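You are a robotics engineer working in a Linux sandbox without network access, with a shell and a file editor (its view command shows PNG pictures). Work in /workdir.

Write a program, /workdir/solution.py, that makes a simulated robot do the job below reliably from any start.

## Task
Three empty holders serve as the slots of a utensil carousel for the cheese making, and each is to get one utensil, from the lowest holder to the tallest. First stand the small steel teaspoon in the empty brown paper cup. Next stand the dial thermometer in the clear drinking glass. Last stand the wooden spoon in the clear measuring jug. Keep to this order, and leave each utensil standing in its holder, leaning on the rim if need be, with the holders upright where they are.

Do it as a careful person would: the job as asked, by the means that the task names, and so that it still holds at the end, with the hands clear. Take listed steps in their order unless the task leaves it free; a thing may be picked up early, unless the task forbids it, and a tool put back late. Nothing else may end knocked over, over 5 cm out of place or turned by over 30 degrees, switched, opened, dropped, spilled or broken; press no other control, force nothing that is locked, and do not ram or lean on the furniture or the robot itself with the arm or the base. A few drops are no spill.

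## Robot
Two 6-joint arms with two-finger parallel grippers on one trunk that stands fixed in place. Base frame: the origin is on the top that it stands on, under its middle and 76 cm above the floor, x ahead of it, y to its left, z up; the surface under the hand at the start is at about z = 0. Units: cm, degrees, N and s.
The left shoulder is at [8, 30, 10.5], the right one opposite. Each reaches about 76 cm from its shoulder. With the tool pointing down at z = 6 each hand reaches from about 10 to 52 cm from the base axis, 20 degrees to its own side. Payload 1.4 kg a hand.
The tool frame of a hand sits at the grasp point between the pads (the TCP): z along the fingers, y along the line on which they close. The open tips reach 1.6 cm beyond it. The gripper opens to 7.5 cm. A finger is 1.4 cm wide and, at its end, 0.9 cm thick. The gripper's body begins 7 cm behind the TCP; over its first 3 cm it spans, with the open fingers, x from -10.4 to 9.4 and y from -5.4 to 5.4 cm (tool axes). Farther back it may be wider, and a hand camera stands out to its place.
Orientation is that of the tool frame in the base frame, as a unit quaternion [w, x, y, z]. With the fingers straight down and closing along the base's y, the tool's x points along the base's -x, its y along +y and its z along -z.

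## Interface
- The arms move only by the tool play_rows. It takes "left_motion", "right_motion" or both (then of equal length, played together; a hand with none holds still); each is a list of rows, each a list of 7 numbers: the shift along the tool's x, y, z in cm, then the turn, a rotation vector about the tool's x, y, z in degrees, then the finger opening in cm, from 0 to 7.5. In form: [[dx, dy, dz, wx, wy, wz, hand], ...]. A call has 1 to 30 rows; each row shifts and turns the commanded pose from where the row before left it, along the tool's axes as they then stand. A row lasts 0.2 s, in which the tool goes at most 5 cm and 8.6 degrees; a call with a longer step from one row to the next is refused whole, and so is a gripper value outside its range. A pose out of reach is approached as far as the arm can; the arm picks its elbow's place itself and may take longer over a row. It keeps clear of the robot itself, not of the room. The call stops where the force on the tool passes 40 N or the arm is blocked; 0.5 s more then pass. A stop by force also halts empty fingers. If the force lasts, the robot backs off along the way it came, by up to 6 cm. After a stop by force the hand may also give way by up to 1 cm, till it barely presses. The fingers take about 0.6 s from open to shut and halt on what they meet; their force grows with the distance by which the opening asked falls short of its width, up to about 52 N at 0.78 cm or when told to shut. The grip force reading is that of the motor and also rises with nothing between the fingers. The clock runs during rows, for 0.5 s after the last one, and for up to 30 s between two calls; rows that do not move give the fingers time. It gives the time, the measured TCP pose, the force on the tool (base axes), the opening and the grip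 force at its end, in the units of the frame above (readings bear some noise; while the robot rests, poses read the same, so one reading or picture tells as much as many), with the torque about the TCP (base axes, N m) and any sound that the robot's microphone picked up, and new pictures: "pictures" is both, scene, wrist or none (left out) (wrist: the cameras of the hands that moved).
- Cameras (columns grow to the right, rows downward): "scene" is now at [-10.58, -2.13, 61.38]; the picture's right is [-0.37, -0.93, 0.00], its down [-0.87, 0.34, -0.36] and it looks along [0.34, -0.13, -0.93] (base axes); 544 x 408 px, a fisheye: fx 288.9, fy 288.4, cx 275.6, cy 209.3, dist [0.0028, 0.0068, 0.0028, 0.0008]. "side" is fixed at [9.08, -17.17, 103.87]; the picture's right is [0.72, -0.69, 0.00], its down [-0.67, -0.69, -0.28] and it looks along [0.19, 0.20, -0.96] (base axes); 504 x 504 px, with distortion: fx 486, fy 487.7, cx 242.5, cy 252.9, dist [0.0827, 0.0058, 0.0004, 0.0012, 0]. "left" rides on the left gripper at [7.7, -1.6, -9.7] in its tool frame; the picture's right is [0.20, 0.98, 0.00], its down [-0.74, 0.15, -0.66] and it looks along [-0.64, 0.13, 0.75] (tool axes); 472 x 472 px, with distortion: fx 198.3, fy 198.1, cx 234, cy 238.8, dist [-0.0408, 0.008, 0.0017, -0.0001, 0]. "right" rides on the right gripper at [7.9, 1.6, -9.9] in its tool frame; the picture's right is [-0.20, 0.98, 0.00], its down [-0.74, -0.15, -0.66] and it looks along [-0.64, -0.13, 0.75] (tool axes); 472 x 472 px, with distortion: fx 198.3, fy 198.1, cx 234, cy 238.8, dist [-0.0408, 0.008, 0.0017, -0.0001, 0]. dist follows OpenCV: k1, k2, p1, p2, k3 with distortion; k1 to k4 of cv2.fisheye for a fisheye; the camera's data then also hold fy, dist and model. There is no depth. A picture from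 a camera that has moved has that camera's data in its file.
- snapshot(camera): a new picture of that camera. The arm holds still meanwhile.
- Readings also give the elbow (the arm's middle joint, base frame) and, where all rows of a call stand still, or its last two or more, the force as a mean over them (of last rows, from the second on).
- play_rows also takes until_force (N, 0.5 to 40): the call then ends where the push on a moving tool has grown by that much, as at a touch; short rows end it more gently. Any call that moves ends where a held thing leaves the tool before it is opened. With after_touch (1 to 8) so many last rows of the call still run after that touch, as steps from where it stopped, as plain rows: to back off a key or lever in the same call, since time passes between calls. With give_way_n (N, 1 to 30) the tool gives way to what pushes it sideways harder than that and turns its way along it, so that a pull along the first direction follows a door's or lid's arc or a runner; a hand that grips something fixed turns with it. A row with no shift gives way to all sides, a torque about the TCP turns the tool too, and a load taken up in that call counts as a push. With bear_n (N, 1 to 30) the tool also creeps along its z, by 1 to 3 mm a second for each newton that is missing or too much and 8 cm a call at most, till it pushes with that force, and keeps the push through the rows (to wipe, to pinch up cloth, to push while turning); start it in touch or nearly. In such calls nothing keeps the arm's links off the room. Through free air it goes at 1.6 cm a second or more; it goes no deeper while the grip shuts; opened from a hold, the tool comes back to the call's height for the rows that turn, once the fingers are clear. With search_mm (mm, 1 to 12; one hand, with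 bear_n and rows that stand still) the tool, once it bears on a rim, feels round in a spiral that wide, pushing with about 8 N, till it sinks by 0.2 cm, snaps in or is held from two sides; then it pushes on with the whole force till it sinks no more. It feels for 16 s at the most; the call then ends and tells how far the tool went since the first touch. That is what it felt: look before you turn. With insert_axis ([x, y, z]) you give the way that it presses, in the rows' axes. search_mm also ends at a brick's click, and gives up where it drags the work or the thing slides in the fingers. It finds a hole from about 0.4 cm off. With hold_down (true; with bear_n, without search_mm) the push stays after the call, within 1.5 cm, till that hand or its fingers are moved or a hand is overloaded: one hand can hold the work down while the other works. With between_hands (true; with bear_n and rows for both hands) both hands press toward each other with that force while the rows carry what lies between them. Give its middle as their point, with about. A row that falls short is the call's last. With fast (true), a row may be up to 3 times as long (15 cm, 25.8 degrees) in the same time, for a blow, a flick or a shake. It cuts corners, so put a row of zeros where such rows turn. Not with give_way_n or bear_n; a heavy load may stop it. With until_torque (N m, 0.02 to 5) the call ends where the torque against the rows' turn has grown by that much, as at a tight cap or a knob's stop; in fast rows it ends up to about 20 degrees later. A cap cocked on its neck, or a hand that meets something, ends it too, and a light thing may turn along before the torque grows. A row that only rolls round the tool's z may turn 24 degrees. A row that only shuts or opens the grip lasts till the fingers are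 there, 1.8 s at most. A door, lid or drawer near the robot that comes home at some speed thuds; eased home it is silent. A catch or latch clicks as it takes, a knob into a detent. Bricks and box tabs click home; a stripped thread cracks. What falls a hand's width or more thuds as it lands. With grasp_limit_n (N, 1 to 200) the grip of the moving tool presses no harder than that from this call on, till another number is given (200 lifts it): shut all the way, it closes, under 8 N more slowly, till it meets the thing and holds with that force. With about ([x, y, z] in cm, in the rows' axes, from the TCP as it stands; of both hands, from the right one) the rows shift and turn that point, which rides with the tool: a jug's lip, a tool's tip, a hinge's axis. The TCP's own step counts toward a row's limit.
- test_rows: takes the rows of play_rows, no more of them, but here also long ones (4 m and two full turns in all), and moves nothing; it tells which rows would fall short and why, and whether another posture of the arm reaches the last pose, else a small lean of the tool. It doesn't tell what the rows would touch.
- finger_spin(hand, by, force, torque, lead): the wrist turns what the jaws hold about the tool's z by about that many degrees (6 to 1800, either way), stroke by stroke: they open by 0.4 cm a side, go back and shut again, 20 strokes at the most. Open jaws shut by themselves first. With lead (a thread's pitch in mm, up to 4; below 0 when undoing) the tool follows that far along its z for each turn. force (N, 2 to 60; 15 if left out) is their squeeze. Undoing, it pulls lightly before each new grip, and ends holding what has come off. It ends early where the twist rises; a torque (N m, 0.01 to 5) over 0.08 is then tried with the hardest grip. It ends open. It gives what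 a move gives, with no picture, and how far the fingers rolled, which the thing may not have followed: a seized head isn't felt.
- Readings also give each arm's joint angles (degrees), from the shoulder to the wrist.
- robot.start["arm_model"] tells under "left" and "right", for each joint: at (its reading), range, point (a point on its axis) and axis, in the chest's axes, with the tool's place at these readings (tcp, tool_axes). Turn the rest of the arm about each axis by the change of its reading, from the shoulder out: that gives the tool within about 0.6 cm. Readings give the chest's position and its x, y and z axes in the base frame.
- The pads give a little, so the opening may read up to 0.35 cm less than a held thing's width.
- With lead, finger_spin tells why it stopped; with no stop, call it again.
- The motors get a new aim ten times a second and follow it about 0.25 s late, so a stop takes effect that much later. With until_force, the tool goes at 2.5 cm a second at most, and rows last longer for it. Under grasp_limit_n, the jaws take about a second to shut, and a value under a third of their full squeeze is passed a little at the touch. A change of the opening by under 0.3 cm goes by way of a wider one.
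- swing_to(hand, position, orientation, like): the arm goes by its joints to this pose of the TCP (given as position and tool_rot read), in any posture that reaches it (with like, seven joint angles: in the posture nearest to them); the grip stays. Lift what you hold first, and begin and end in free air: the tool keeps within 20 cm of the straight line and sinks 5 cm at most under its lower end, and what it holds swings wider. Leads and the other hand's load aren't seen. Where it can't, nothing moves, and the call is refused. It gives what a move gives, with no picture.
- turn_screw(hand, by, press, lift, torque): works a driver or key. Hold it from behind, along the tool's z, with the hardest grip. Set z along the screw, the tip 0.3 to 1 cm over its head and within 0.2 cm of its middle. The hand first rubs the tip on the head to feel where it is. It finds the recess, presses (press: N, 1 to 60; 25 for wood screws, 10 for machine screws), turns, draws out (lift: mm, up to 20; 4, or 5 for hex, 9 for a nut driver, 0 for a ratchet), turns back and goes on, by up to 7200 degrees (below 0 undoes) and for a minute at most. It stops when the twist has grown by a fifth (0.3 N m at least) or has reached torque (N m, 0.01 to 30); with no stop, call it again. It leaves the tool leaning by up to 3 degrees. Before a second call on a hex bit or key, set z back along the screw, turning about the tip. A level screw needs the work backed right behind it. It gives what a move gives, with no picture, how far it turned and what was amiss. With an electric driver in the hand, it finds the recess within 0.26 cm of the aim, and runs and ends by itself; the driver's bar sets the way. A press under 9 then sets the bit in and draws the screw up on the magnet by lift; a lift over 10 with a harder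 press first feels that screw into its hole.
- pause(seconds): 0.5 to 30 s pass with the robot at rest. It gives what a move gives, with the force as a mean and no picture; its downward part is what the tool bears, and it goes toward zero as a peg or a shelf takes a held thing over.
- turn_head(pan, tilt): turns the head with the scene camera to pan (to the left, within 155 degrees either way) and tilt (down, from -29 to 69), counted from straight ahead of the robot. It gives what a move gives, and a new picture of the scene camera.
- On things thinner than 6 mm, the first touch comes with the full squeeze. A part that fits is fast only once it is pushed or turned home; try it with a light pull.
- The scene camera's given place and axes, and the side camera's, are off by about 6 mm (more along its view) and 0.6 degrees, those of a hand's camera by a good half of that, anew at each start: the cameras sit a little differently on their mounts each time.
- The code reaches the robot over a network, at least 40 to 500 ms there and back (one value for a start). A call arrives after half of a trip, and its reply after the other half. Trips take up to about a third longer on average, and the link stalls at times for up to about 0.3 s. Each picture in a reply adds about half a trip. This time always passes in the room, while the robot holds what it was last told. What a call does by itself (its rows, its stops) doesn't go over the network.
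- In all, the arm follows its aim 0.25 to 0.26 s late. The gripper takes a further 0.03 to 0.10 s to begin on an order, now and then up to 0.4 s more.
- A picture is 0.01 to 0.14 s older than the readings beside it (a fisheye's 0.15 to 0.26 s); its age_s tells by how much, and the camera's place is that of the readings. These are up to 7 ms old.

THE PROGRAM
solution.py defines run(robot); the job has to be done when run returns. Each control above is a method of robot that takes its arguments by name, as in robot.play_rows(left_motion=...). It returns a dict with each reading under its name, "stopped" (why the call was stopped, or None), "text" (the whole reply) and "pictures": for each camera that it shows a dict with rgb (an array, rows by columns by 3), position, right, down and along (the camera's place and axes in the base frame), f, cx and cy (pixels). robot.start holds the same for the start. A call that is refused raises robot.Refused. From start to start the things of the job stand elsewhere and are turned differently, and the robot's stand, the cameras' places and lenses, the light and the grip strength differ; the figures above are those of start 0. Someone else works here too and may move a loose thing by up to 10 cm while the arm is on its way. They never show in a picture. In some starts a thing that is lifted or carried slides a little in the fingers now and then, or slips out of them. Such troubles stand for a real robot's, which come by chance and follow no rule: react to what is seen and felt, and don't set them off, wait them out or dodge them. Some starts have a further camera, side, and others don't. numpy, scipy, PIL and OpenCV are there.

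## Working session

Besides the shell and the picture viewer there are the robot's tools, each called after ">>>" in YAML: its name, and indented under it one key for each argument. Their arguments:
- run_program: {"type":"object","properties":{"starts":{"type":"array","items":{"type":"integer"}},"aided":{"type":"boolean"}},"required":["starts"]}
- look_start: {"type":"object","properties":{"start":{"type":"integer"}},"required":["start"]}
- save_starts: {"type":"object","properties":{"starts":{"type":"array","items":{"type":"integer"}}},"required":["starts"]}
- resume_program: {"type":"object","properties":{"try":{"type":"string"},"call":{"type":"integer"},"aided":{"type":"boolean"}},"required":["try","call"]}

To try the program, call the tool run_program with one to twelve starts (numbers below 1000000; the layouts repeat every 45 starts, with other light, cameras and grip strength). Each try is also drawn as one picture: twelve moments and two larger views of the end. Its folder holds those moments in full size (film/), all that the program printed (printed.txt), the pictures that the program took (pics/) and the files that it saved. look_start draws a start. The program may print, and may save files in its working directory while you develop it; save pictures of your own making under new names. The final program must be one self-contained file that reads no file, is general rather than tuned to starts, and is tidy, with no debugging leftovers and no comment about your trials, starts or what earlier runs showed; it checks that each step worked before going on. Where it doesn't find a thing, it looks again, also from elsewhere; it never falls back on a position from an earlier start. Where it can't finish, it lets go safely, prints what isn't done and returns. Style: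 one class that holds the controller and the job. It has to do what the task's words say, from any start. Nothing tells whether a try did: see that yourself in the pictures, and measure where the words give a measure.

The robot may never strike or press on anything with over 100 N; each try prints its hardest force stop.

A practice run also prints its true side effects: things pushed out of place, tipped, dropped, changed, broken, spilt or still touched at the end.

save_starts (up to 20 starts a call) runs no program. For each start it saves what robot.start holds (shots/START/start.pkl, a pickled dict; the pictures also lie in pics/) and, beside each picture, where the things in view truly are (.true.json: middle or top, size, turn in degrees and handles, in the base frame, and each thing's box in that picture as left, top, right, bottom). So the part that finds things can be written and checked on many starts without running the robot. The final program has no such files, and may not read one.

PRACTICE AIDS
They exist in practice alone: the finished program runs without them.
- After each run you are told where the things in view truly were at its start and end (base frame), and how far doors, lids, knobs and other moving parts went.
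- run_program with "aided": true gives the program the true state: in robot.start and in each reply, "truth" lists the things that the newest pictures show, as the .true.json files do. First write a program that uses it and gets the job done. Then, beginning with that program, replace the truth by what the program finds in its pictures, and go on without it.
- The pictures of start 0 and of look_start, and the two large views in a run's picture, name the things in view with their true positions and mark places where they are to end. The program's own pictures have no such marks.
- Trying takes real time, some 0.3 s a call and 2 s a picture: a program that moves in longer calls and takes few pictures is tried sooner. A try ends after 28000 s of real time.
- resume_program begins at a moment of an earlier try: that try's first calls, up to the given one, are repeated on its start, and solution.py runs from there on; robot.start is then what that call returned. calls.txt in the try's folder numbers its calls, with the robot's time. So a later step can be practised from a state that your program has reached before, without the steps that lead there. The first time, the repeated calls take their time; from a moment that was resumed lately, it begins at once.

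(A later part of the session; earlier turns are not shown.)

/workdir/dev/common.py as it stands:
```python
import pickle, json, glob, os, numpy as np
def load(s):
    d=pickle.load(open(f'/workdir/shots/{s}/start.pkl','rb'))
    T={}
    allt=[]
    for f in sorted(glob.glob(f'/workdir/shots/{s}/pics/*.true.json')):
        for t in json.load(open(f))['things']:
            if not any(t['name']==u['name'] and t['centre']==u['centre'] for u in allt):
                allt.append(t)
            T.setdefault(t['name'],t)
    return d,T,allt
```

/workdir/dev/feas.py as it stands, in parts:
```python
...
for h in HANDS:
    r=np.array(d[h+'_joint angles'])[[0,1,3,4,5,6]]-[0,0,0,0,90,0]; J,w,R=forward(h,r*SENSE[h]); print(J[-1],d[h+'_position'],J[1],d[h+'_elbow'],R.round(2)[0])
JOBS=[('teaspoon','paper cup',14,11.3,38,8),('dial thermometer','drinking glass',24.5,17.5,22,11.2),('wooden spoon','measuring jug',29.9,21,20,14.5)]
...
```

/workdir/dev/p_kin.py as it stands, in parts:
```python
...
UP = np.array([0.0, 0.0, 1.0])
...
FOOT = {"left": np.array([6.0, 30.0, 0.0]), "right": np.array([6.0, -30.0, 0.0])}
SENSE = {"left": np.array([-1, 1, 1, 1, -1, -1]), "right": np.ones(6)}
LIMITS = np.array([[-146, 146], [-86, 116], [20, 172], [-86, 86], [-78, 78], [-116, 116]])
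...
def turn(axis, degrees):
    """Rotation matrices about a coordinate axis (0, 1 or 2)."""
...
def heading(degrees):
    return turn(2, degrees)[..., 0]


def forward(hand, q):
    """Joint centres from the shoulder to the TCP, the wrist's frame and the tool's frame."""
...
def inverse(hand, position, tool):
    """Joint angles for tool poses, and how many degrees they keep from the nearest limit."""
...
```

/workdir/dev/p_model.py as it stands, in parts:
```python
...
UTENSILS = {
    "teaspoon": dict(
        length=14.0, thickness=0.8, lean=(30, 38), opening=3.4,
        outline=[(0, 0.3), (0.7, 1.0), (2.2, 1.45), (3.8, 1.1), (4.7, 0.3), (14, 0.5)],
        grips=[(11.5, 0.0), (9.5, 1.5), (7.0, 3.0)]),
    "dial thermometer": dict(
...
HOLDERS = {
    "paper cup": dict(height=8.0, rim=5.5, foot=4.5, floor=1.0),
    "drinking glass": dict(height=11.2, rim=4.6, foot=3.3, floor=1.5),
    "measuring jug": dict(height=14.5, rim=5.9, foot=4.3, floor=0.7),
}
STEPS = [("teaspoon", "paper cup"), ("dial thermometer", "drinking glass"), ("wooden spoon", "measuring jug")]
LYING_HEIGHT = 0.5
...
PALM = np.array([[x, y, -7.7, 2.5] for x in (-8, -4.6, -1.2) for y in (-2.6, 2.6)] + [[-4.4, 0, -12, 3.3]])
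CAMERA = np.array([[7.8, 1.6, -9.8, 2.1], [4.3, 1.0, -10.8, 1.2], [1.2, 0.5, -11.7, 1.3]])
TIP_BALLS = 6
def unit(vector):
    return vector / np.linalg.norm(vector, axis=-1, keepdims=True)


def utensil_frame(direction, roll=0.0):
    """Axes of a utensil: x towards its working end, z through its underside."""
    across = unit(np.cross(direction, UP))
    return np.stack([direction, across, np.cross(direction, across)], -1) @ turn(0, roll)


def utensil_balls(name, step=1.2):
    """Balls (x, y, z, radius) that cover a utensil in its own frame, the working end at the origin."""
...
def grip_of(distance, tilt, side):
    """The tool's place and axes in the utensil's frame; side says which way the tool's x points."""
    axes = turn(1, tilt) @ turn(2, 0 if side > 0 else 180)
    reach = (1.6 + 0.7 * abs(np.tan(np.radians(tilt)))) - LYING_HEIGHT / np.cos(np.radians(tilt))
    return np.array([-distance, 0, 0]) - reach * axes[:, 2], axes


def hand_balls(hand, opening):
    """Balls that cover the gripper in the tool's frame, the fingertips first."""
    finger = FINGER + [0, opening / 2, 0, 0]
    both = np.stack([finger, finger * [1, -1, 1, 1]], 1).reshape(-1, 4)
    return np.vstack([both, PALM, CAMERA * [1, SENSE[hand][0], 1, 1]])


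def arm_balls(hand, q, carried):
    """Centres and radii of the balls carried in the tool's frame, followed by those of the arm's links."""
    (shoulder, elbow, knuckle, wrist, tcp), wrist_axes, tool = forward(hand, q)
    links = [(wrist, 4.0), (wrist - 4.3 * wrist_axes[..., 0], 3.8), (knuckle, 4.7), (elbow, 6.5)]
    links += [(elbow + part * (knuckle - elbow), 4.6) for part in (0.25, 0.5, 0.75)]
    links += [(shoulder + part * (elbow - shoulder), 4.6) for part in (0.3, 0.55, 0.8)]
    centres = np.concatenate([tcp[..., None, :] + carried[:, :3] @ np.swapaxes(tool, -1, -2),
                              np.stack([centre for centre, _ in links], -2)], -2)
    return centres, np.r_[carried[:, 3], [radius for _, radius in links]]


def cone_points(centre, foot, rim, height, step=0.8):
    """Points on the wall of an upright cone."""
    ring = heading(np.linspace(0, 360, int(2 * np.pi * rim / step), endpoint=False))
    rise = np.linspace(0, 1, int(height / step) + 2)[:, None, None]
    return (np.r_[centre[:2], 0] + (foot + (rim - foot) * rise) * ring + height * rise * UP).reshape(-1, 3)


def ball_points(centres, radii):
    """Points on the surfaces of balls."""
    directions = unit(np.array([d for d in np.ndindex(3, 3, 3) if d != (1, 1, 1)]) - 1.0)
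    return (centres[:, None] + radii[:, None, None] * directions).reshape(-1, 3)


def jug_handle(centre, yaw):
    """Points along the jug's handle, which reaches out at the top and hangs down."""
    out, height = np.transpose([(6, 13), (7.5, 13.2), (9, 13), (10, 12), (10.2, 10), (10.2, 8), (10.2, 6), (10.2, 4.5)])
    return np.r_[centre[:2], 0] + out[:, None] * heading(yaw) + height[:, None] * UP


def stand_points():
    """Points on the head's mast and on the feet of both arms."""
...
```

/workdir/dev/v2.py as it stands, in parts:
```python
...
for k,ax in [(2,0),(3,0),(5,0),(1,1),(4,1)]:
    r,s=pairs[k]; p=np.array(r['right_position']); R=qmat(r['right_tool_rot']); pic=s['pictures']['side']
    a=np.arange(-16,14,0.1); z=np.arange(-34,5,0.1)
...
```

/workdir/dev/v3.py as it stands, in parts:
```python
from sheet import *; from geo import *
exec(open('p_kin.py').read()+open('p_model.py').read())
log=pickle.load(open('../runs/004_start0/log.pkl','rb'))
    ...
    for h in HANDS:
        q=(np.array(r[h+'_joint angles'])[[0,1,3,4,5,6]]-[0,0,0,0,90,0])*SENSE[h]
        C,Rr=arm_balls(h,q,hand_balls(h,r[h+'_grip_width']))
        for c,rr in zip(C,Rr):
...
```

View /workdir/view/a.png

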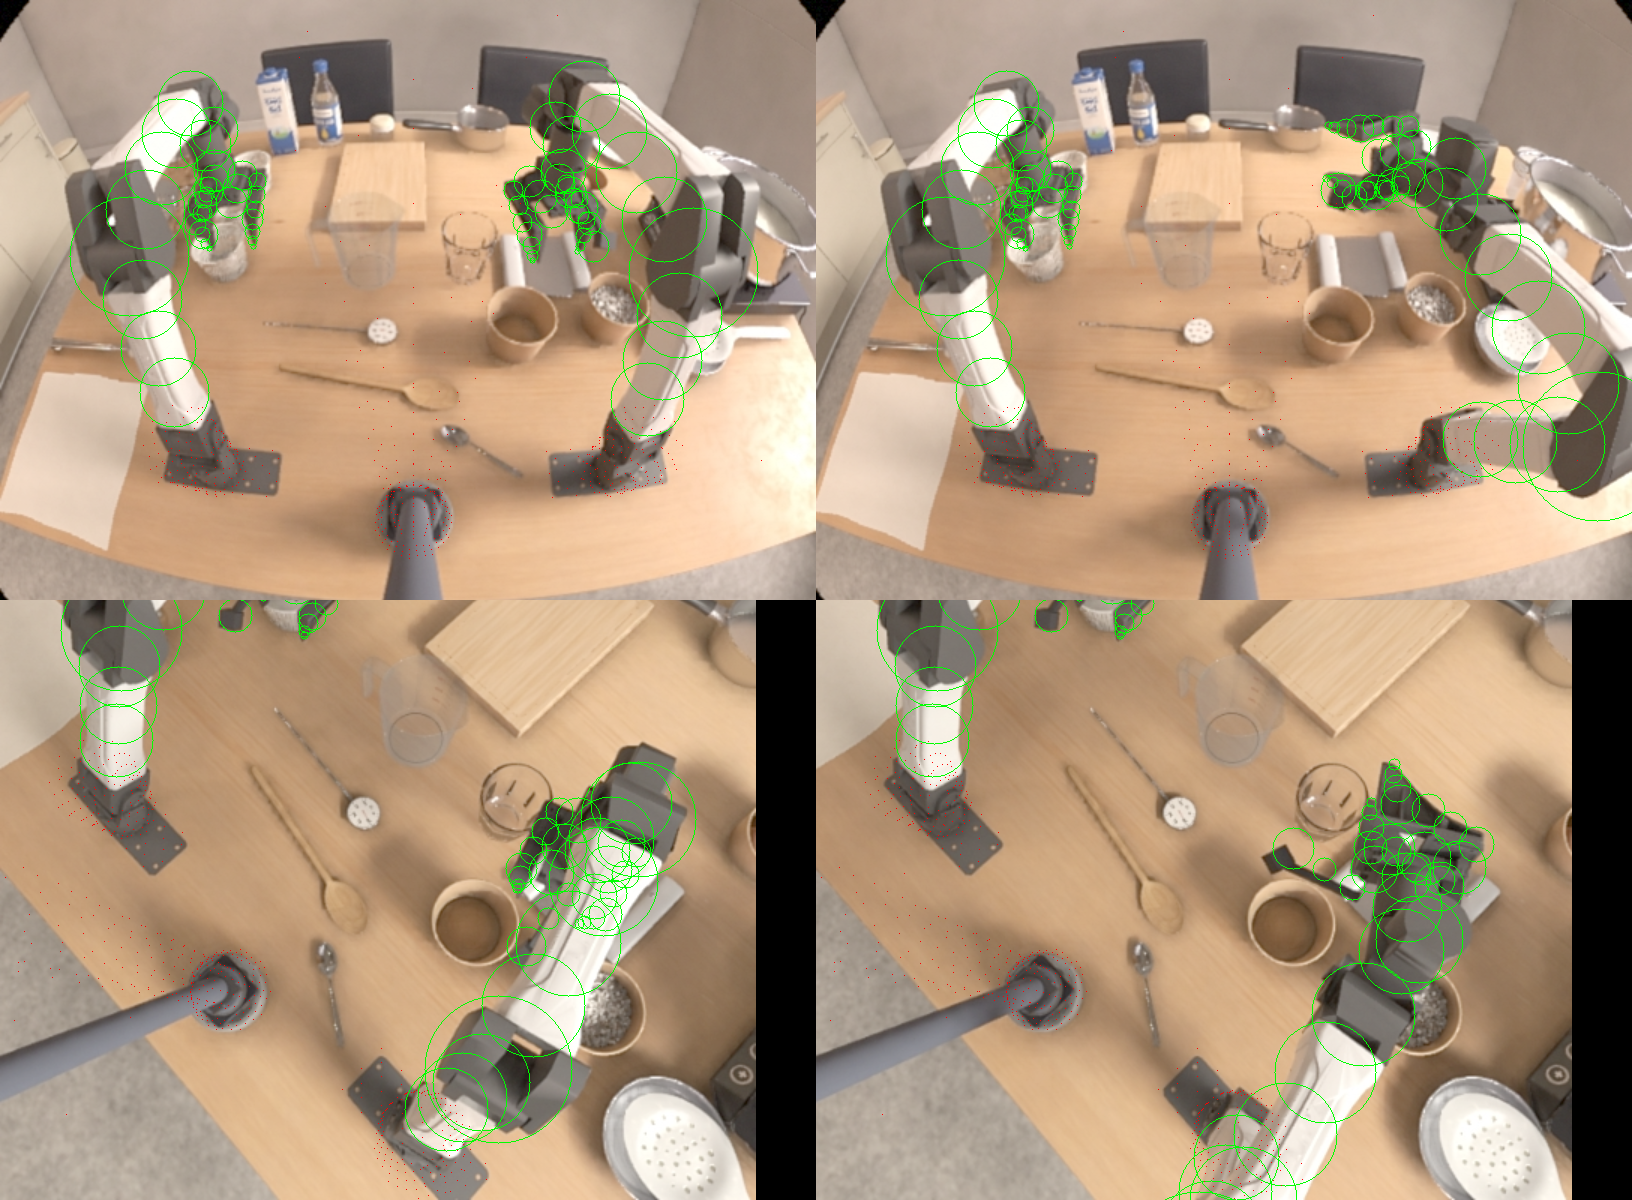

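```bash
cd /workdir/dev; python3 - <<'E'
s=open('p_model.py').read()
s=s.replace("CAMERA = np.array([[7.8, 1.6, -9.8, 2.1], [4.3, 1.0, -10.8, 1.2], [1.2, 0.5, -11.7, 1.3]])",
"CAMERA = np.array([[8.3, 1.7, -10.5, 2.1], [4.8, 1.0, -11.3, 1.2], [1.5, 0.5, -12, 1.3]])")
old=s[s.index("    links = [(wrist, 4.0)"):s.index("    centres = np.concatenate")]
new='''    crook = elbow + 6.0 * unit(np.cross(knuckle - elbow, wrist_axes[..., 1])) + 0.06 * (knuckle - elbow)
    links = [(wrist, 4.0), (wrist - 5.5 * wrist_axes[..., 0], 4.2), (knuckle, 4.7)]
    links += [(crook + part * (knuckle - crook), 4.5) for part in (0.75, 0.5, 0.25)] + [(crook, 5.0), (elbow, 5.5)]
    links += [(shoulder + part * (elbow - shoulder), 4.3) for part in (0.75, 0.5, 0.25)]
'''
s=s.replace(old,new)
open('p_model.py','w').write(s)
E
cat > p_job.py <<'E'


PARK = np.array([40.0, -45, 95, 35, 0, 0])
PICK_TILTS = {1: (20, 10, 0, -12, -24), -1: (30, 20, 10, 0, -12)}
PICK_HOVER = 4.0
SELF_LINKS = 7


class Trouble(Exception):
    pass


class Job:
    def __init__(self, robot):
        self.robot = robot
        self.now = robot.start
        self.random = np.random.default_rng(0)
        self.opening = {hand: 7.5 for hand in HANDS}
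        self.where = {}
        self.standing = {}
        self.held = None
        self.clutter = np.zeros((0, 3))
        self.stand = stand_points()

    # Readings

    def joints(self, hand):
        reading = np.array(self.now[hand + "_joint angles"])[[0, 1, 3, 4, 5, 6]]
        return (reading - [0, 0, 0, 0, 90, 0]) * SENSE[hand]

    def pose(self, hand):
        w, x, y, z = self.now[hand + "_tool_rot"]
        return np.array(self.now[hand + "_position"], float), Rotation.from_quat([x, y, z, w]).as_matrix()

    # Room

    def lying(self, name, place=None):
        """The working end and the axes of a utensil that lies on the table."""
        place = self.where[name] if place is None else place
        direction = heading(place[..., 2])
        middle = place * [1, 1, 0] + LYING_HEIGHT * UP
        return middle + UTENSILS[name]["length"] / 2 * direction, utensil_frame(direction)

    def obstacles(self, hand, without=None):
        """A search tree over points on everything that this hand has to keep clear of."""
        points = [self.stand, self.clutter]
        for name, place in self.where.items():
            if name in HOLDERS:
                spec = HOLDERS[name]
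                points.append(cone_points(place, spec["foot"], spec["rim"], spec["height"]))
                if name == "measuring jug":
                    points.append(ball_points(jug_handle(place, place[2]), np.full(8, 1.1)))
            elif name != without:
                end, axes = self.standing[name] if name in self.standing else self.lying(name)
                balls = utensil_balls(name)
                points.append(ball_points(end + balls[:, :3] @ axes.T, balls[:, 3]))
        other = HANDS[1 - HANDS.index(hand)]
        points.append(ball_points(*arm_balls(other, self.joints(other), hand_balls(other, self.opening[other]))))
        return cKDTree(np.vstack(points))

    @staticmethod
    def gaps(hand, q, carried, tree, grounded=()):
        """The free space round each ball of the arm; the grounded balls may touch the table."""
        centres, radii = arm_balls(hand, q, carried)
        gaps = np.minimum(tree.query(centres, distance_upper_bound=11)[0], 11) - radii
        gaps[..., -2:] = 9
        height = centres[..., 2] - radii
        height[..., list(grounded)] = 9
        count = len(carried)
        apart = np.linalg.norm(centres[..., :count, None, :] - centres[..., None, -SELF_LINKS:, :], axis=-1)
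        gaps[..., :count] = np.minimum(gaps[..., :count], (apart - radii[-SELF_LINKS:]).min(-1) - radii[:count])
        return np.minimum(gaps, height)

    @staticmethod
    def carried_balls(hand, opening, name=None, grip=None):
        balls = hand_balls(hand, opening)
        if name is None:
            return balls
        offset, axes = grip
        held = utensil_balls(name, 2.0)
        return np.vstack([balls, np.c_[(held[:, :3] - offset) @ axes, held[:, 3]]])

    # Choice of grips and poses

    def rate(self, hand, poses, carried, tree, grounded=(), wanted=3.0):
        """The cost of each candidate, given as a list of (positions, axes) that it has to pass."""
        solved = [inverse(hand, *pose) for pose in poses]
        spare = np.min([margin for _, margin in solved], 0)
        cost = np.where(spare > 1.5, (np.maximum(10 - spare, 0) / 6) ** 2, np.inf)
        gap = np.full(cost.shape + (len(carried),), 9.0)
        for q, _ in solved:
            live = np.isfinite(cost)
            gaps = self.gaps(hand, q[live], carried, tree, grounded)
            gap[live] = np.minimum(gap[live], gaps[:, :len(carried)])
            cost[live] += np.where(gaps.min(-1) > 0.2, np.maximum(3 - gaps[:, len(carried):].min(-1), 0) ** 2 / len(poses), np.inf)
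        return cost + (np.maximum(wanted - gap, 0) ** 2).max(-1)

    def rate_picks(self, hand, name, grip, places, tree):
        end, axes = self.lying(name, places)
        position, tool = end + axes @ grip[0], axes @ grip[1]
        carried = hand_balls(hand, UTENSILS[name]["opening"])
        wanted = np.where(np.arange(len(carried)) < TIP_BALLS, 1.8, 3.0)
        poses = [(position + lift * UP, tool) for lift in (0, PICK_HOVER)]
        return self.rate(hand, poses, carried, tree, range(TIP_BALLS + 4), wanted)

    def insertions(self, name, holder):
        """Candidates for setting a utensil in: its axes, and its working end over the rim and on the floor."""
        spec, centre = HOLDERS[holder], self.where[holder] * [1, 1, 0]
        lean, azimuth, roll = np.reshape(np.meshgrid(UTENSILS[name]["lean"], np.arange(0, 360, 12.0),
                                                     (0, -20, 20, -45, 45, -70, 70, -100, 100)), (3, -1))
        slope = np.tan(np.radians(lean))
        shift = np.maximum(((spec["height"] - spec["floor"]) * slope - spec["rim"] + spec["foot"] - 0.6) / 2, 0)
        axes = utensil_frame(unit(slope[:, None] * heading(azimuth) - UP), roll)
        over = np.broadcast_to(centre + (spec["height"] + 2.0) * UP, (len(lean), 3))
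        return axes, over, centre + shift[:, None] * heading(azimuth) + (spec["floor"] + 0.3) * UP, (roll / 70) ** 2

    def best_insertion(self, hand, name, holder, grip, tree):
        axes, over, floor, cost = self.insertions(name, holder)
        carried = self.carried_balls(hand, 1.5, name, grip)
        wanted = np.where(np.arange(len(carried)) < len(hand_balls(hand, 0)), 3.0, 2.0)
        poses = [(end + axes @ grip[0], axes @ grip[1]) for end in (floor, (floor + over) / 2, over)]
        cost = cost + self.rate(hand, poses, carried, tree, (), wanted)
        best = np.argmin(cost)
        return cost[best], [(position[best], tool[best]) for position, tool in poses]

    def choose(self, name, holder):
        """The hand and grip for a utensil, and a place to lay it down first where no grip leads into the holder."""
        spec = UTENSILS[name]
        trees = {hand: self.obstacles(hand, name) for hand in HANDS}
        options = [(hand, grip_of(distance, tilt, side), cost + (min(tilt, 0) / 20) ** 2)
                   for hand in HANDS for distance, cost in spec["grips"] for side in (1, -1) for tilt in PICK_TILTS[side]]
        here = self.where[name][None]
        pick = np.array([self.rate_picks(hand, name, grip, here, trees[hand])[0] for hand, grip, _ in options])
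        setting = np.array([cost + self.best_insertion(hand, name, holder, grip, trees[hand])[0] for hand, grip, cost in options])
        best = np.argmin(pick + setting)
        choice = pick[best] + setting[best], options[best], None
        if choice[0] > setting.min() + pick.min() + 3.0:
            places = np.mgrid[12:45:4, -60:61:5, 0:360:30].reshape(3, -1).T.astype(float)
            end, axes = self.lying(name, places)
            balls = utensil_balls(name, 2.0)
            room = (trees["left"].query(end[:, None] + balls[:, :3] @ np.swapaxes(axes, 1, 2))[0] - balls[:, 3]).min(1)
            places, room = places[room > 2.5], room[room > 2.5]
            useful = (setting < setting.min() + 1.5) | (pick < pick.min() + 1.5)
            there = np.array([self.rate_picks(hand, name, grip, places, trees[hand]) if use else np.full(len(places), np.inf)
                              for (hand, grip, _), use in zip(options, useful)])
            first = (pick + [0.3 * cost for _, _, cost in options])[:, None] + there
            total = first.min(0) + (there + setting[:, None]).min(0) + 0.2 * np.maximum(6 - room, 0) + 3.0
            total += 0.01 * np.linalg.norm(places[:, :2] - here[:, :2], axis=1)
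            best = np.argmin(total)
            if total[best] < choice[0]:
                choice = total[best], options[np.argmin(first[:, best])], places[best]
        self.debug = (pick.min(), setting.min(), (pick + setting).min())
        return choice

    # Paths

    def route(self, hand, goal, carried, tree):
        """A joint path from the present posture to the goal that keeps clear of the room."""
        ends = np.array([self.joints(hand), goal])
        end_centres = arm_balls(hand, ends, carried)[0]
        end_gaps = self.gaps(hand, ends, carried, tree) - 0.3

        def line(a, b):
            return np.linspace(a, b, int(np.abs(b - a).max() / 2) + 2)

        def clear(a, b):
            q = line(a, b)
            gone = np.linalg.norm(arm_balls(hand, q, carried)[0][:, None] - end_centres, axis=-1)
            needed = np.minimum((np.minimum(end_gaps, 3) + 0.2 * gone).min(1), 4.0)
            wrist = forward(hand, q)[0][3] - FOOT[hand]
            return (self.gaps(hand, q, carried, tree) >= needed).all() and ((wrist * heading(q[:, 0])).sum(1) > 6).all()

        if clear(*ends):
            return line(*ends)
        low = np.maximum(ends.min(0) - [25, 45, 35, 45, 35, 45], LIMITS[:, 0] + 3)
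        high = np.minimum(ends.max(0) + [25, 25, 35, 35, 35, 45], LIMITS[:, 1] - 3)
        branches = [[[ends[0]]], [[ends[1]]]]
        for attempt in range(3000):
            mine, theirs = branches[attempt % 2], branches[1 - attempt % 2]
            aim = self.random.uniform(low, high)
            near = min(mine, key=lambda path: np.linalg.norm(path[-1] - aim))
            step = near[-1] + (aim - near[-1]) * min(1, self.random.uniform(8, 50) / np.linalg.norm(aim - near[-1]))
            if clear(near[-1], step):
                mine.append(near + [step])
                meet = min(theirs, key=lambda path: np.linalg.norm(path[-1] - step))
                if clear(step, meet[-1]):
                    path = mine[-1] + meet[::-1]
                    break
        else:
            raise Trouble("no clear way")
        path = path[::-1] if attempt % 2 else path
        path = np.vstack([line(a, b)[:-1] for a, b in zip(path, path[1:])] + [ends[1:]])
        for _ in range(60):
            i, j = np.sort(self.random.integers(len(path), size=2))
            if j - i > 3 and clear(path[i], path[j]):
                path = np.vstack([path[:i], line(path[i], path[j]), path[j + 1:]])
        return path

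    # Motion

    def rows_along(self, hand, positions, tools, stride):
        """Rows that lead from the present pose through densely spaced poses, easing in and out."""
        here, axes = self.pose(hand)
        positions, tools = np.vstack([here, positions]), Rotation.from_matrix(np.vstack([axes[None], tools]))
        steps = np.maximum(np.linalg.norm(np.diff(positions, axis=0), axis=1),
                           np.degrees((tools[:-1].inv() * tools[1:]).magnitude()) / 1.72)
        along = np.r_[0, np.cumsum(steps + 1e-6)]
        count = int(np.ceil(along[-1] / stride)) + 1
        pace = np.minimum(np.minimum(np.arange(count), np.arange(count)[::-1]) + 1, 2)
        marks = np.minimum(np.r_[0, np.cumsum(pace)] / pace.sum() * along[-1], along[-1])
        positions = np.stack([np.interp(marks, along, column) for column in positions.T], 1)
        tools = Slerp(along, tools)(marks)
        shifts = tools[:-1].inv().apply(np.diff(positions, axis=0))
        turns = (tools[:-1].inv() * tools[1:]).as_rotvec(degrees=True)
        return np.c_[shifts, turns, np.full(count, self.opening[hand])]

    def play(self, hand, rows, **options):
        for first in range(0, len(rows), 30):
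            self.now = self.robot.play_rows(**{hand + "_motion": np.asarray(rows[first:first + 30]).tolist()}, **options)
            if self.now["stopped"]:
                print('STOP', self.now["stopped"])
                break
        return self.now["stopped"]

    def slide(self, hand, position, tool, stride=1.5, **options):
        """Move the tool in a straight line."""
        return self.play(hand, self.rows_along(hand, position[None], tool[None], stride), **options)

    def travel(self, hand, goal, stride=4.0):
        """Move the arm to a posture along a planned path."""
        name, grip = self.held if self.held else (None, None)
        carried = self.carried_balls(hand, self.now[hand + "_grip_width"], name, grip)
        centres, _, tools = forward(hand, self.route(hand, goal, carried, self.obstacles(hand, name)))
        return self.play(hand, self.rows_along(hand, centres[-1][1:], tools[1:], stride))

    def set_fingers(self, hand, opening, **options):
        self.opening[hand] = opening
        return self.play(hand, [[0, 0, 0, 0, 0, 0, opening]], **options)
E
cat > p_head.py <<'E'
from scipy.spatial import cKDTree
from scipy.spatial.transform import Slerp
E
cat > plan_test.py <<'E'
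from common import *
import time,sys
exec(open('p_head.py').read()+open('p_kin.py').read()+open('p_model.py').read()+open('p_job.py').read())
np.set_printoptions(precision=1,suppress=True,linewidth=200)
class R: pass
def set_truth(j,T,A):
    for n in list(UTENSILS)+list(HOLDERS):
        t=T[n]; j.where[n]=np.array([*t['centre'][:2],t['yaw']],float)
    j.where['measuring jug'][:2]-=1.4*heading(T['measuring jug']['yaw'])[:2]
    P=[]
    for t in A:
        if t['name'] in j.where or 'size' not in t: continue
        sx,sy,sz=t['size']; g=np.mgrid[-sx/2:sx/2+.1:2,-sy/2:sy/2+.1:2,0:1].reshape(3,-1).T
        if abs(sx-sy)<0.5: g=g[np.hypot(g[:,0],g[:,1])<sx/2+0.3]
        g=g@turn(2,t['yaw']).T+[*t['centre'][:2],0]
        for z in np.arange(t['foot_top_z'][1],0,-2): P.append(g+z*UP)
    j.clutter=np.vstack(P)
if __name__=='__main__':
  for s in range(45):
    d,T,A=load(s); r=R(); r.start=d; j=Job(r); set_truth(j,T,A)
    for h in HANDS:
        q=PARK*[-SENSE[h][0],1,1,1,1,1]*SENSE[h]+[0,0,0,0,90,0]; d[h+'_joint angles']=np.insert(q,2,0)
    o=f'{s:2d}'
    for n,hn in STEPS:
        t0=time.time(); c,(h,g,_),pl=j.choose(n,hn)
        tilt=np.degrees(np.arcsin(g[1][0,2])); side=np.sign(g[1][0,0])
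        o+=f' | {h[0]}{"+" if side>0 else "-"} d{-(g[0]+g[1][:,2]*1.3)[0]:4.1f} t{tilt:3.0f} c{c:4.1f} {np.array(j.debug)} {"" if pl is None else pl} {time.time()-t0:.1f}s'
        u=unit(np.array([-0.6,0,-1])); j.standing[n]=(j.where[hn]*[1,1,0]+[-2.5,0,1.2],utensil_frame(u))
    print(o,flush=True)
E
python3 plan_test.py
```

```text
 0 | r- d11.5 t 20 c 1.4 [0.  1.1 1.4]  1.9s | l+ d17.3 t  0 c 0.0 [0. 0. 0.]  2.1s | l+ d23.5 t 10 c 2.0 [0. 2. 2.]  3.7s
 1 | r- d11.6 t 30 c 2.1 [0.9 1.1 2.1]  2.1s | l+ d17.3 t 10 c 0.0 [0. 0. 0.]  3.5s | l+ d23.5 t  0 c 2.0 [0. 2. 2.]  3.2s
 2 | r+ d 7.0 t-24 c 6.7 [ 1.2  1.1 12.7] [ 28. -10. 210.] 3.1s | l+ d17.3 t  0 c 0.0 [0. 0. 0.]  2.3s | l+ d23.5 t  0 c 2.0 [0. 2. 2.]  3.2s
 3 | r- d11.5 t 20 c 1.1 [0.  1.1 1.1]  2.2s | l- d17.4 t 30 c 1.3 [0.2 0.  1.3]  2.9s | l+ d23.5 t  0 c 2.0 [0. 2. 2.]  3.3s
 4 | r+ d 9.5 t-24 c 5.2 [0.1 1.1 6.2] [ 16. -15. 300.] 3.2s | l- d17.3 t 20 c 2.5 [1.6 0.  2.5]  3.7s | l- d20.5 t 20 c 3.1 [0.  2.  3.1]  3.7s
 5 | r+ d11.5 t  0 c 1.1 [0.  1.1 1.1]  2.5s | l+ d17.3 t 10 c 0.0 [0. 0. 0.]  2.6s | l+ d23.5 t 10 c 2.0 [0. 2. 2.]  2.7s
 6 | r- d11.5 t 20 c 1.1 [0.  1.1 1.1]  2.4s | l- d17.3 t 20 c 1.2 [0.  0.  1.2]  2.7s | l+ d23.5 t  0 c 2.0 [0. 2. 2.]  2.5s
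 7 | r+ d11.5 t  0 c 1.1 [0.  1.1 1.1]  2.2s | l- d17.3 t 20 c 1.0 [0. 0. 1.]  2.8s | l+ d23.5 t  0 c 2.0 [0. 2. 2.]  3.1s
 8 | r- d11.5 t-12 c 7.3 [3.1 1.1 inf] [ 24. -25. 300.] 4.1s | r+ d17.3 t-12 c 1.0 [0. 0. 1.]  2.9s | l+ d20.5 t  0 c 2.5 [0.  2.  2.5]  3.1s
 9 | l+ d11.5 t  0 c 1.1 [0.  1.1 1.1]  1.9s | l+ d17.3 t 10 c 0.0 [0. 0. 0.]  2.2s | l- d23.5 t 10 c 4.0 [0. 2. 4.]  4.2s
10 | r- d11.5 t 20 c 1.1 [0.  1.1 1.1]  2.3s | l- d17.3 t 20 c 2.0 [0. 0. 2.]  2.5s | l+ d23.5 t  0 c 2.0 [0. 2. 2.]  4.1s
11 | r- d 7.0 t  0 c 5.3 [0.3 1.1 inf] [ 20. -20.  90.] 3.2s | l+ d17.3 t 10 c 0.0 [0. 0. 0.]  2.2s | l+ d20.5 t  0 c 2.9 [0.  2.  2.9]  2.3s
12 | r- d11.5 t 20 c 1.1 [0.  1.1 1.1]  2.3s | l+ d17.3 t  0 c 0.0 [0. 0. 0.]  2.1s | l+ d23.5 t  0 c 2.0 [0. 2. 2.]  2.2s
13 | l- d11.5 t-12 c 4.3 [0.  1.1 4.9] [ 24.  -5. 210.] 4.2s | l- d17.3 t 20 c 2.7 [0.  0.  2.7]  3.1s | l+ d23.5 t  0 c 2.0 [0. 2. 2.]  3.0s
14 | r+ d 7.0 t-24 c 6.1 [ 0.6  1.1 10.6] [ 24. -15. 270.] 3.9s | l- d17.3 t 20 c 1.4 [0.  0.  1.4]  3.1s | r+ d20.5 t-12 c 3.8 [0.  2.  3.8]  3.2s
15 | l+ d11.5 t  0 c 1.1 [0.  1.1 1.1]  2.4s | l- d17.3 t 20 c 1.4 [0.  0.  1.4]  2.5s | l- d23.5 t 10 c 3.4 [0.  2.  3.4]  2.9s
16 | r- d11.5 t 20 c 1.1 [0.  1.1 1.1]  2.5s | l- d17.3 t 20 c 1.4 [0.  0.  1.4]  3.0s | l+ d23.5 t  0 c 2.0 [0. 2. 2.]  2.8s
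17 | r+ d11.5 t  0 c 1.1 [0.  1.1 1.1]  2.6s | l- d17.3 t 20 c 0.9 [0.  0.  0.9]  3.1s | l+ d23.5 t 10 c 2.6 [0.  2.  2.6]  2.4s
18 | r+ d11.5 t  0 c 1.1 [0.  1.1 1.1]  2.0s | l+ d17.3 t  0 c 0.0 [0. 0. 0.]  2.4s | l+ d23.5 t  0 c 2.0 [0. 2. 2.]  2.5s
19 | l+ d11.5 t  0 c 1.1 [0.  1.1 1.1]  2.7s | r+ d17.3 t-12 c 1.0 [0. 0. 1.]  2.7s | l+ d23.5 t 10 c 2.0 [0. 2. 2.]  2.9s
20 | l+ d11.5 t  0 c 1.1 [0.  1.1 1.1]  2.2s | r- d17.4 t 30 c 1.1 [0.  0.  1.1]  3.2s | l+ d23.5 t  0 c 2.0 [0. 2. 2.]  2.2s
21 | r+ d 9.5 t-24 c 5.0 [0.  1.1 6.1] [ 20. -40.  90.] 3.0s | r+ d15.0 t-12 c 2.2 [0.  0.  2.2]  1.8s | l+ d20.5 t  0 c 2.5 [0.  2.  2.5]  2.8s
22 | l+ d11.5 t-12 c 1.5 [0.  1.1 1.5]  1.9s | l- d17.3 t 20 c 1.1 [0.  0.  1.1]  2.5s | l+ d23.5 t 10 c 2.0 [0. 2. 2.]  3.2s
23 | r+ d11.5 t-12 c 2.3 [0.  1.1 2.3]  2.1s | r+ d17.3 t  0 c 1.5 [1.4 0.  1.5]  2.0s | r+ d23.5 t  0 c 2.1 [0.  2.  2.1]  3.0s
24 | l- d11.5 t 20 c 3.0 [0.  1.1 3. ]  2.5s | l+ d17.3 t 10 c 0.5 [0.2 0.  0.5]  3.0s | l+ d23.5 t 10 c 2.0 [0. 2. 2.]  3.4s
25 | l+ d11.5 t 20 c inf [inf 1.1 inf]  2.0s | r+ d17.3 t  0 c 0.3 [0.  0.  0.3]  3.0s | l+ d23.5 t  0 c 2.0 [0. 2. 2.]  3.9s
26 | l- d11.5 t 20 c 1.1 [0.  1.1 1.1]  2.6s | l+ d15.0 t-12 c 2.1 [0.  0.  2.1]  1.9s | l- d20.5 t 20 c 4.7 [0.  2.  4.7]  2.5s
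27 | r+ d11.5 t  0 c 1.1 [0.  1.1 1.1]  2.4s | r+ d17.3 t-12 c 1.0 [0. 0. 1.]  2.8s | r+ d20.5 t-12 c 3.9 [0.  2.  3.9]  3.3s
28 | r+ d 7.0 t-24 c 5.5 [0.  1.1 7.4] [ 16. -15. 300.] 3.1s | r+ d17.3 t-12 c 1.9 [0.  0.  1.9]  3.2s | l+ d23.5 t  0 c 2.0 [0. 2. 2.]  3.7s
29 | l- d11.6 t 30 c 2.0 [0.  1.1 2. ]  3.0s | l- d17.3 t 20 c 1.4 [0.  0.  1.4]  2.6s | l+ d23.5 t  0 c 2.0 [0. 2. 2.]  3.2s
30 | l+ d 9.5 t-12 c 3.1 [0.  1.1 3.1]  2.2s | l+ d17.3 t-12 c 1.3 [0.  0.  1.3]  1.4s | l+ d23.5 t  0 c 2.0 [0. 2. 2.]  1.8s
31 | l+ d11.5 t  0 c 1.1 [0.  1.1 1.1]  2.4s | l+ d17.3 t  0 c 0.4 [0.  0.  0.4]  1.6s | l+ d23.5 t  0 c 2.1 [0.  2.1 2.1]  1.5s
32 | r+ d 9.5 t-12 c 3.9 [0.  1.1 3.9]  2.6s | l- d17.3 t-12 c 3.2 [0.  0.  4.7] [32. 10. 60.] 4.3s | l+ d23.5 t 10 c 2.0 [0. 2. 2.]  2.7s
33 | r+ d11.5 t 20 c 1.8 [0.7 1.1 1.8]  2.0s | r+ d17.3 t-12 c 1.0 [0. 0. 1.]  2.6s | l+ d23.5 t  0 c 2.0 [0. 2. 2.]  3.6s
34 | l- d11.5 t 20 c 3.4 [0.  1.1 3.4]  2.8s | l- d17.3 t  0 c 3.5 [0.1 0.  4. ] [ 32.  20. 240.] 4.1s | l+ d23.5 t  0 c 2.0 [0. 2. 2.]  3.1s
35 | r+ d11.5 t  0 c 1.1 [0.  1.1 1.1]  2.2s | l- d17.3 t 20 c 1.0 [0. 0. 1.]  2.8s | l+ d23.5 t  0 c 2.0 [0. 2. 2.]  3.1s
36 | l+ d11.5 t-12 c 1.5 [0.  1.1 1.5]  2.3s | l- d17.4 t 30 c 1.1 [0.  0.  1.1]  1.7s | l+ d23.5 t  0 c 2.0 [0. 2. 2.]  2.2s
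37 | r- d 9.5 t-12 c 4.7 [0.  1.1 6. ] [ 20. -15. 300.] 3.8s | r+ d17.3 t-12 c 1.1 [0.  0.  1.1]  2.3s | r+ d20.5 t  0 c 2.9 [0.  2.  2.9]  3.0s
38 | l+ d11.5 t  0 c 1.1 [0.  1.1 1.1]  2.3s | r- d17.3 t 20 c 0.5 [0.  0.  0.5]  3.0s | l+ d23.5 t  0 c 2.0 [0. 2. 2.]  3.2s
39 | r+ d11.5 t  0 c 1.1 [0.  1.1 1.1]  2.3s | r+ d17.3 t-12 c 1.0 [0. 0. 1.]  2.4s | l+ d23.5 t  0 c 2.0 [0. 2. 2.]  2.8s
40 | l+ d11.5 t  0 c 1.2 [0.  1.1 1.2]  3.1s | l+ d17.3 t 10 c 0.0 [0. 0. 0.]  2.7s | l+ d23.5 t 10 c 2.0 [0. 2. 2.]  2.2s
41 | r+ d11.5 t  0 c 1.1 [0.  1.1 1.1]  2.5s | l- d17.3 t 10 c 3.1 [0.  0.  3.3] [32. -5. 30.] 4.4s | l+ d23.5 t 10 c 2.0 [0. 2. 2.]  3.8s
42 | l+ d11.5 t  0 c 1.1 [0.  1.1 1.1]  2.8s | l+ d17.3 t  0 c 0.9 [0.  0.  0.9]  2.1s | l+ d23.5 t  0 c 2.0 [0. 2. 2.]  2.0s
43 | r+ d11.5 t  0 c 1.1 [0.  1.1 1.1]  2.9s | l- d17.3 t 10 c 3.1 [0.  0.  5.6] [ 32.  -5. 240.] 3.8s | l+ d23.5 t 10 c 2.0 [0. 2. 2.]  3.5s
44 | r+ d11.5 t  0 c 1.1 [0.  1.1 1.1]  2.5s | r+ d15.0 t-12 c 2.7 [0.1 0.  2.7]  2.9s | r+ d20.5 t  0 c 2.5 [0.  2.  2.5]  3.8s
```

```bash
cd /workdir/dev; cat > p_aided.py <<'E'

    def true(self, name):
        for t in self.now.get("truth", []):
            if t["name"] == name:
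                return t

    def snap(self, tag, hand=None, name=None):
        self.now = self.robot.snapshot(camera="scene")
        rec = dict(tag=tag, scene=self.now, hand=hand, name=name, held=self.held)
        t = self.true(name)
        if hand:
            rec["wrist"] = self.robot.snapshot(camera=hand)
        self.log.append(rec)
        if hand:
            p, R = self.pose(hand)
            print(tag, self.now["clock"], p, self.joints(hand), self.now[hand + "_grip_width"], self.now[hand + "_contact_force"], t and {k: t[k] for k in ("centre", "yaw", "tilt", "foot_top_z")})
            if self.held and t:
                off, ax = self.held[1]
                F = R @ ax.T; end = p - F @ off; mid = end - F[:, 0] * UTENSILS[name]["length"] / 2
                print("     predicted mid", mid, "yaw", np.degrees(np.arctan2(F[1, 0], F[0, 0])).round(1), "pitch", np.degrees(np.arcsin(-F[2, 0])).round(1), "err", np.array(t["centre"]) - mid)

    def read_truth(self):
        P = []
        for t in self.now["truth"]:
            n = t["name"]
            if n in UTENSILS or n in HOLDERS:
                self.where[n] = np.array([*t["centre"][:2], t["yaw"]], float)
                if n == "measuring jug":
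                    self.where[n][:2] -= 1.4 * heading(t["yaw"])[:2]
            elif "size" in t:
                sx, sy, sz = t["size"]; g = np.mgrid[-sx/2:sx/2+.1:2, -sy/2:sy/2+.1:2, 0:1].reshape(3, -1).T
                if abs(sx - sy) < 0.5: g = g[np.hypot(g[:, 0], g[:, 1]) < sx / 2 + 0.3]
                g = g @ turn(2, t["yaw"]).T + [*t["centre"][:2], 0]
                for z in np.arange(t["foot_top_z"][1], 0, -2): P.append(g + z * UP)
        if not len(self.clutter):
            self.clutter = np.vstack(P)

    def park(self, hand):
        self.travel(hand, PARK * [-SENSE[hand][0], 1, 1, 1, 1, 1])

    def touch(self, hand, position, tool):
        self.slide(hand, position + 1.0 * UP, tool)
        print("  above", self.pose(hand)[0] - position, self.now[hand + "_contact_force"])
        stop = self.slide(hand, position - 1.5 * UP, tool, stride=0.3, until_force=7)
        print("  touch", self.pose(hand)[0] - position, self.now[hand + "_contact_force"], stop)

    def do(self):
        self.log = []
        self.read_truth()
        for hand in HANDS:
            self.park(hand)
        self.now = self.robot.turn_head(pan=0, tilt=55)
        self.log.append(dict(tag="survey", scene=self.now))
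        self.read_truth()
        for name, holder in STEPS:
            while True:
                cost, (hand, grip, _), place = self.choose(name, holder)
                print(name, hand, cost, grip[0], np.degrees(np.arcsin(grip[1][0, 2])), grip[1][0, 0], place)
                other = HANDS[1 - HANDS.index(hand)]
                end, axes = self.lying(name)
                position, tool = end + axes @ grip[0], axes @ grip[1]
                self.opening[hand] = UTENSILS[name]["opening"]
                self.travel(hand, inverse(hand, position + PICK_HOVER * UP, tool)[0])
                self.snap("hover", hand, name)
                self.touch(hand, position, tool)
                self.set_fingers(hand, 0.0)
                self.held = name, grip
                self.snap("gripped", hand, name)
                self.slide(hand, position + PICK_HOVER * UP, tool)
                self.snap("lifted", hand, name)
                if place is None:
                    break
                end, axes = self.lying(name, place)
                position, tool = end + axes @ grip[0], axes @ grip[1]
                self.travel(hand, inverse(hand, position + PICK_HOVER * UP, tool)[0], 3.0)
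                self.touch(hand, position, tool)
                self.set_fingers(hand, UTENSILS[name]["opening"])
                self.held = None
                self.where[name] = place
                self.slide(hand, position + PICK_HOVER * UP, tool)
                self.snap("laid", hand, name)
                self.park(hand)
            cost, (floor, middle, over) = self.best_insertion(hand, name, holder, grip, self.obstacles(hand, name))
            self.travel(hand, inverse(hand, *over)[0], 3.0)
            self.slide(hand, *over)
            self.snap("over", hand, name)
            self.slide(hand, *floor, stride=1.0)
            self.snap("in", hand, name)
            self.set_fingers(hand, 1.8)
            self.set_fingers(hand, 4.5)
            self.held = None
            self.snap("released", hand, name)
            axes = floor[1] @ grip[1].T
            self.standing[name] = (floor[0] - axes @ grip[0], axes)
            self.slide(hand, floor[0] - 4 * floor[1][:, 2] + 1.0 * UP, floor[1])
            self.park(hand)
            self.snap("clear", hand, name)


def run(robot):
    import pickle
    np.set_printoptions(precision=1, suppress=True, linewidth=200)
    job = Job(robot)
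    try:
        job.do()
    finally:
        pickle.dump(job.log, open("log.pkl", "wb"))
E
cat p_head.py p_kin.py p_model.py p_job.py p_aided.py > ../solution.py
```

```text
(no output)
```

>>> run_program:
  starts: [0,3]
  aided: true

```text
start 0: the program crashed; ended at 0 s after 0 calls; force stops 0; side effects: none; picture: runs/005_start0/film.png
truly, at the start (base frame, cm): teaspoon middle [10.0, -9.9, 0.7], turned 56.0 degrees; paper cup middle [29.7, -16.7, 4.0], turned 24.0 degrees; dial thermometer middle [31.9, 15.3, 0.6], turned 85.0 degrees; drinking glass middle [45.0, -9.2, 5.6], turned -170.0 degrees; wooden spoon middle [21.4, 8.0, 0.8], turned -100.0 degrees; measuring jug middle [45.1, 10.3, 7.3], turned 98.0 degrees; paper cup of salt middle [33.1, -34.7, 4.0], turned 10.0 degrees; dough scraper middle [47.7, -27.4, 0.6], turned 90.0 degrees; ricotta basket middle [47.0, 38.5, 3.6], turned -90.0 degrees; dough scraper middle [46.1, -23.2, 0.9], turned -93.0 degrees; ricotta basket middle [60.0, 39.0, 3.6], turned -73.0 degrees; hob plus button middle [40.6, -52.7, 3.8], slid to -0.0 (shut 0.0, open 0.2); hob minus button middle [44.6, -52.7, 3.8], slid to -0.0 (shut 0.0, open 0.2); steel dish middle [27.7, -51.5, 1.6], turned -90.0 degrees; ladle middle [26.5, 62.0, 4.4], turned -88.0 degrees; hob power button middle [59.0, -52.7, 3.8], slid to -0.0 (shut 0.0, open 0.2)
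truly, at the end (base frame, cm): teaspoon middle [10.0, -9.9, 0.7], turned 56.0 degrees; paper cup middle [29.7, -16.7, 4.0], turned 24.0 degrees; dial thermometer middle [31.9, 15.3, 0.6], turned 85.0 degrees; drinking glass middle [45.0, -9.2, 5.6], turned -170.0 degrees; wooden spoon middle [21.4, 8.0, 0.8], turned -100.0 degrees; measuring jug middle [45.1, 10.3, 7.3], turned 98.0 degrees; paper cup of salt middle [33.1, -34.7, 4.0], turned 10.0 degrees; dough scraper middle [47.7, -27.4, 0.6], turned 90.0 degrees; ricotta basket middle [47.0, 38.5, 3.6], turned -90.0 degrees; dough scraper middle [46.1, -23.2, 0.9], turned -93.0 degrees; ricotta basket middle [60.0, 39.0, 3.6], turned -73.0 degrees; hob plus button middle [40.6, -52.7, 3.8], slid to -0.0 (shut 0.0, open 0.2); hob minus button middle [44.6, -52.7, 3.8], slid to -0.0 (shut 0.0, open 0.2); steel dish middle [27.7, -51.5, 1.6], turned -90.0 degrees; ladle middle [26.5, 62.0, 4.4], turned -88.0 degrees; hob power button middle [59.0, -52.7, 3.8], slid to -0.0 (shut 0.0, open 0.2)
truly, parts that move: hob plus button slides from 0 (shut) to 2 (open) mm: -0 at the start, -0 to -0 on the way, -0 at the end; hob minus button slides from 0 (shut) to 2 (open) mm: -0 at the start, -0 to -0 on the way, -0 at the end; hob power button slides from 0 (shut) to 2 (open) mm: -0 at the start, -0 to -0 on the way, -0 at the end
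Traceback (most recent call last):
  File "solution.py", line 510, in run
    job.do()
    ~~~~~~^^
  File "solution.py", line 456, in do
    self.park(hand)
    ~~~~~~~~~^^^^^^
  File "solution.py", line 444, in park
    self.travel(hand, PARK * [-SENSE[hand][0], 1, 1, 1, 1, 1])
    ~~~~~~~~~~~^^^^^^^^^^^^^^^^^^^^^^^^^^^^^^^^^^^^^^^^^^^^^^^
  File "solution.py", line 400, in travel
    centres, _, tools = forward(hand, self.route(hand, goal, carried, self.obstacles(hand, name)))
                                      ~~~~~~~~~~^^^^^^^^^^^^^^^^^^^^^^^^^^^^^^^^^^^^^^^^^^^^^^^^^
  File "solution.py", line 357, in route
    raise Trouble("no clear way")
<run_path>.Trouble: no clear way

start 3: the program crashed; ended at 0 s after 0 calls; force stops 0; side effects: none; picture: runs/005_start3/film.png
truly, at the start (base frame, cm): teaspoon middle [21.8, -7.5, 0.7], turned 105.0 degrees; paper cup middle [35.5, -20.0, 4.0], turned -179.0 degrees; dial thermometer middle [38.5, -0.4, 0.6], turned -90.0 degrees; drinking glass middle [48.9, -3.3, 5.6], turned -13.0 degrees; wooden spoon middle [27.0, 22.3, 0.8], turned 88.0 degrees; measuring jug middle [50.0, 17.1, 7.3], turned 93.0 degrees; paper cup of salt middle [38.1, -34.7, 4.0], turned 10.0 degrees; dough scraper middle [52.7, -27.4, 0.6], turned 90.0 degrees; ricotta basket middle [52.0, 38.5, 3.6], turned -90.0 degrees; dough scraper middle [51.1, -23.2, 0.9], turned -93.0 degrees; hob plus button middle [45.6, -52.7, 3.8], slid to -0.0 (shut 0.0, open 0.2); steel dish middle [32.7, -51.5, 1.6], turned -90.0 degrees; hob minus button middle [49.6, -52.7, 3.8], slid to -0.0 (shut 0.0, open 0.2); ladle middle [31.5, 62.0, 4.4], turned -88.0 degrees; ricotta basket middle [65.0, 39.0, 3.6], turned -73.0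 degrees; egg middle [71.1, -36.5, 3.3], turned 23.0 degrees
truly, at the end (base frame, cm): teaspoon middle [21.8, -7.5, 0.7], turned 105.0 degrees; paper cup middle [35.5, -20.0, 4.0], turned -179.0 degrees; dial thermometer middle [38.5, -0.4, 0.6], turned -90.0 degrees; drinking glass middle [48.9, -3.3, 5.6], turned -13.0 degrees; wooden spoon middle [27.0, 22.3, 0.8], turned 88.0 degrees; measuring jug middle [50.0, 17.1, 7.3], turned 93.0 degrees; paper cup of salt middle [38.1, -34.7, 4.0], turned 10.0 degrees; dough scraper middle [52.7, -27.4, 0.6], turned 90.0 degrees; ricotta basket middle [52.0, 38.5, 3.6], turned -90.0 degrees; dough scraper middle [51.1, -23.2, 0.9], turned -93.0 degrees; hob plus button middle [45.6, -52.7, 3.8], slid to -0.0 (shut 0.0, open 0.2); steel dish middle [32.7, -51.5, 1.6], turned -90.0 degrees; hob minus button middle [49.6, -52.7, 3.8], slid to -0.0 (shut 0.0, open 0.2); ladle middle [31.5, 62.0, 4.4], turned -88.0 degrees; ricotta basket middle [65.0, 39.0, 3.6], turned -73.0 degrees; egg middle [71.1, -36.5, 3.3], turned 23.0 degrees
truly, parts that move: hob plus button slides from 0 (shut) to 2 (open) mm: -0 at the start, -0 to -0 on the way, -0 at the end; hob minus button slides from 0 (shut) to 2 (open) mm: -0 at the start, -0 to -0 on the way, -0 at the end
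Traceback (most recent call last):
  File "solution.py", line 510, in run
    job.do()
    ~~~~~~^^
  File "solution.py", line 456, in do
    self.park(hand)
    ~~~~~~~~~^^^^^^
  File "solution.py", line 444, in park
    self.travel(hand, PARK * [-SENSE[hand][0], 1, 1, 1, 1, 1])
    ~~~~~~~~~~~^^^^^^^^^^^^^^^^^^^^^^^^^^^^^^^^^^^^^^^^^^^^^^^
  File "solution.py", line 400, in travel
    centres, _, tools = forward(hand, self.route(hand, goal, carried, self.obstacles(hand, name)))
                                      ~~~~~~~~~~^^^^^^^^^^^^^^^^^^^^^^^^^^^^^^^^^^^^^^^^^^^^^^^^^
  File "solution.py", line 357, in route
    raise Trouble("no clear way")
<run_path>.Trouble: no clear way
```

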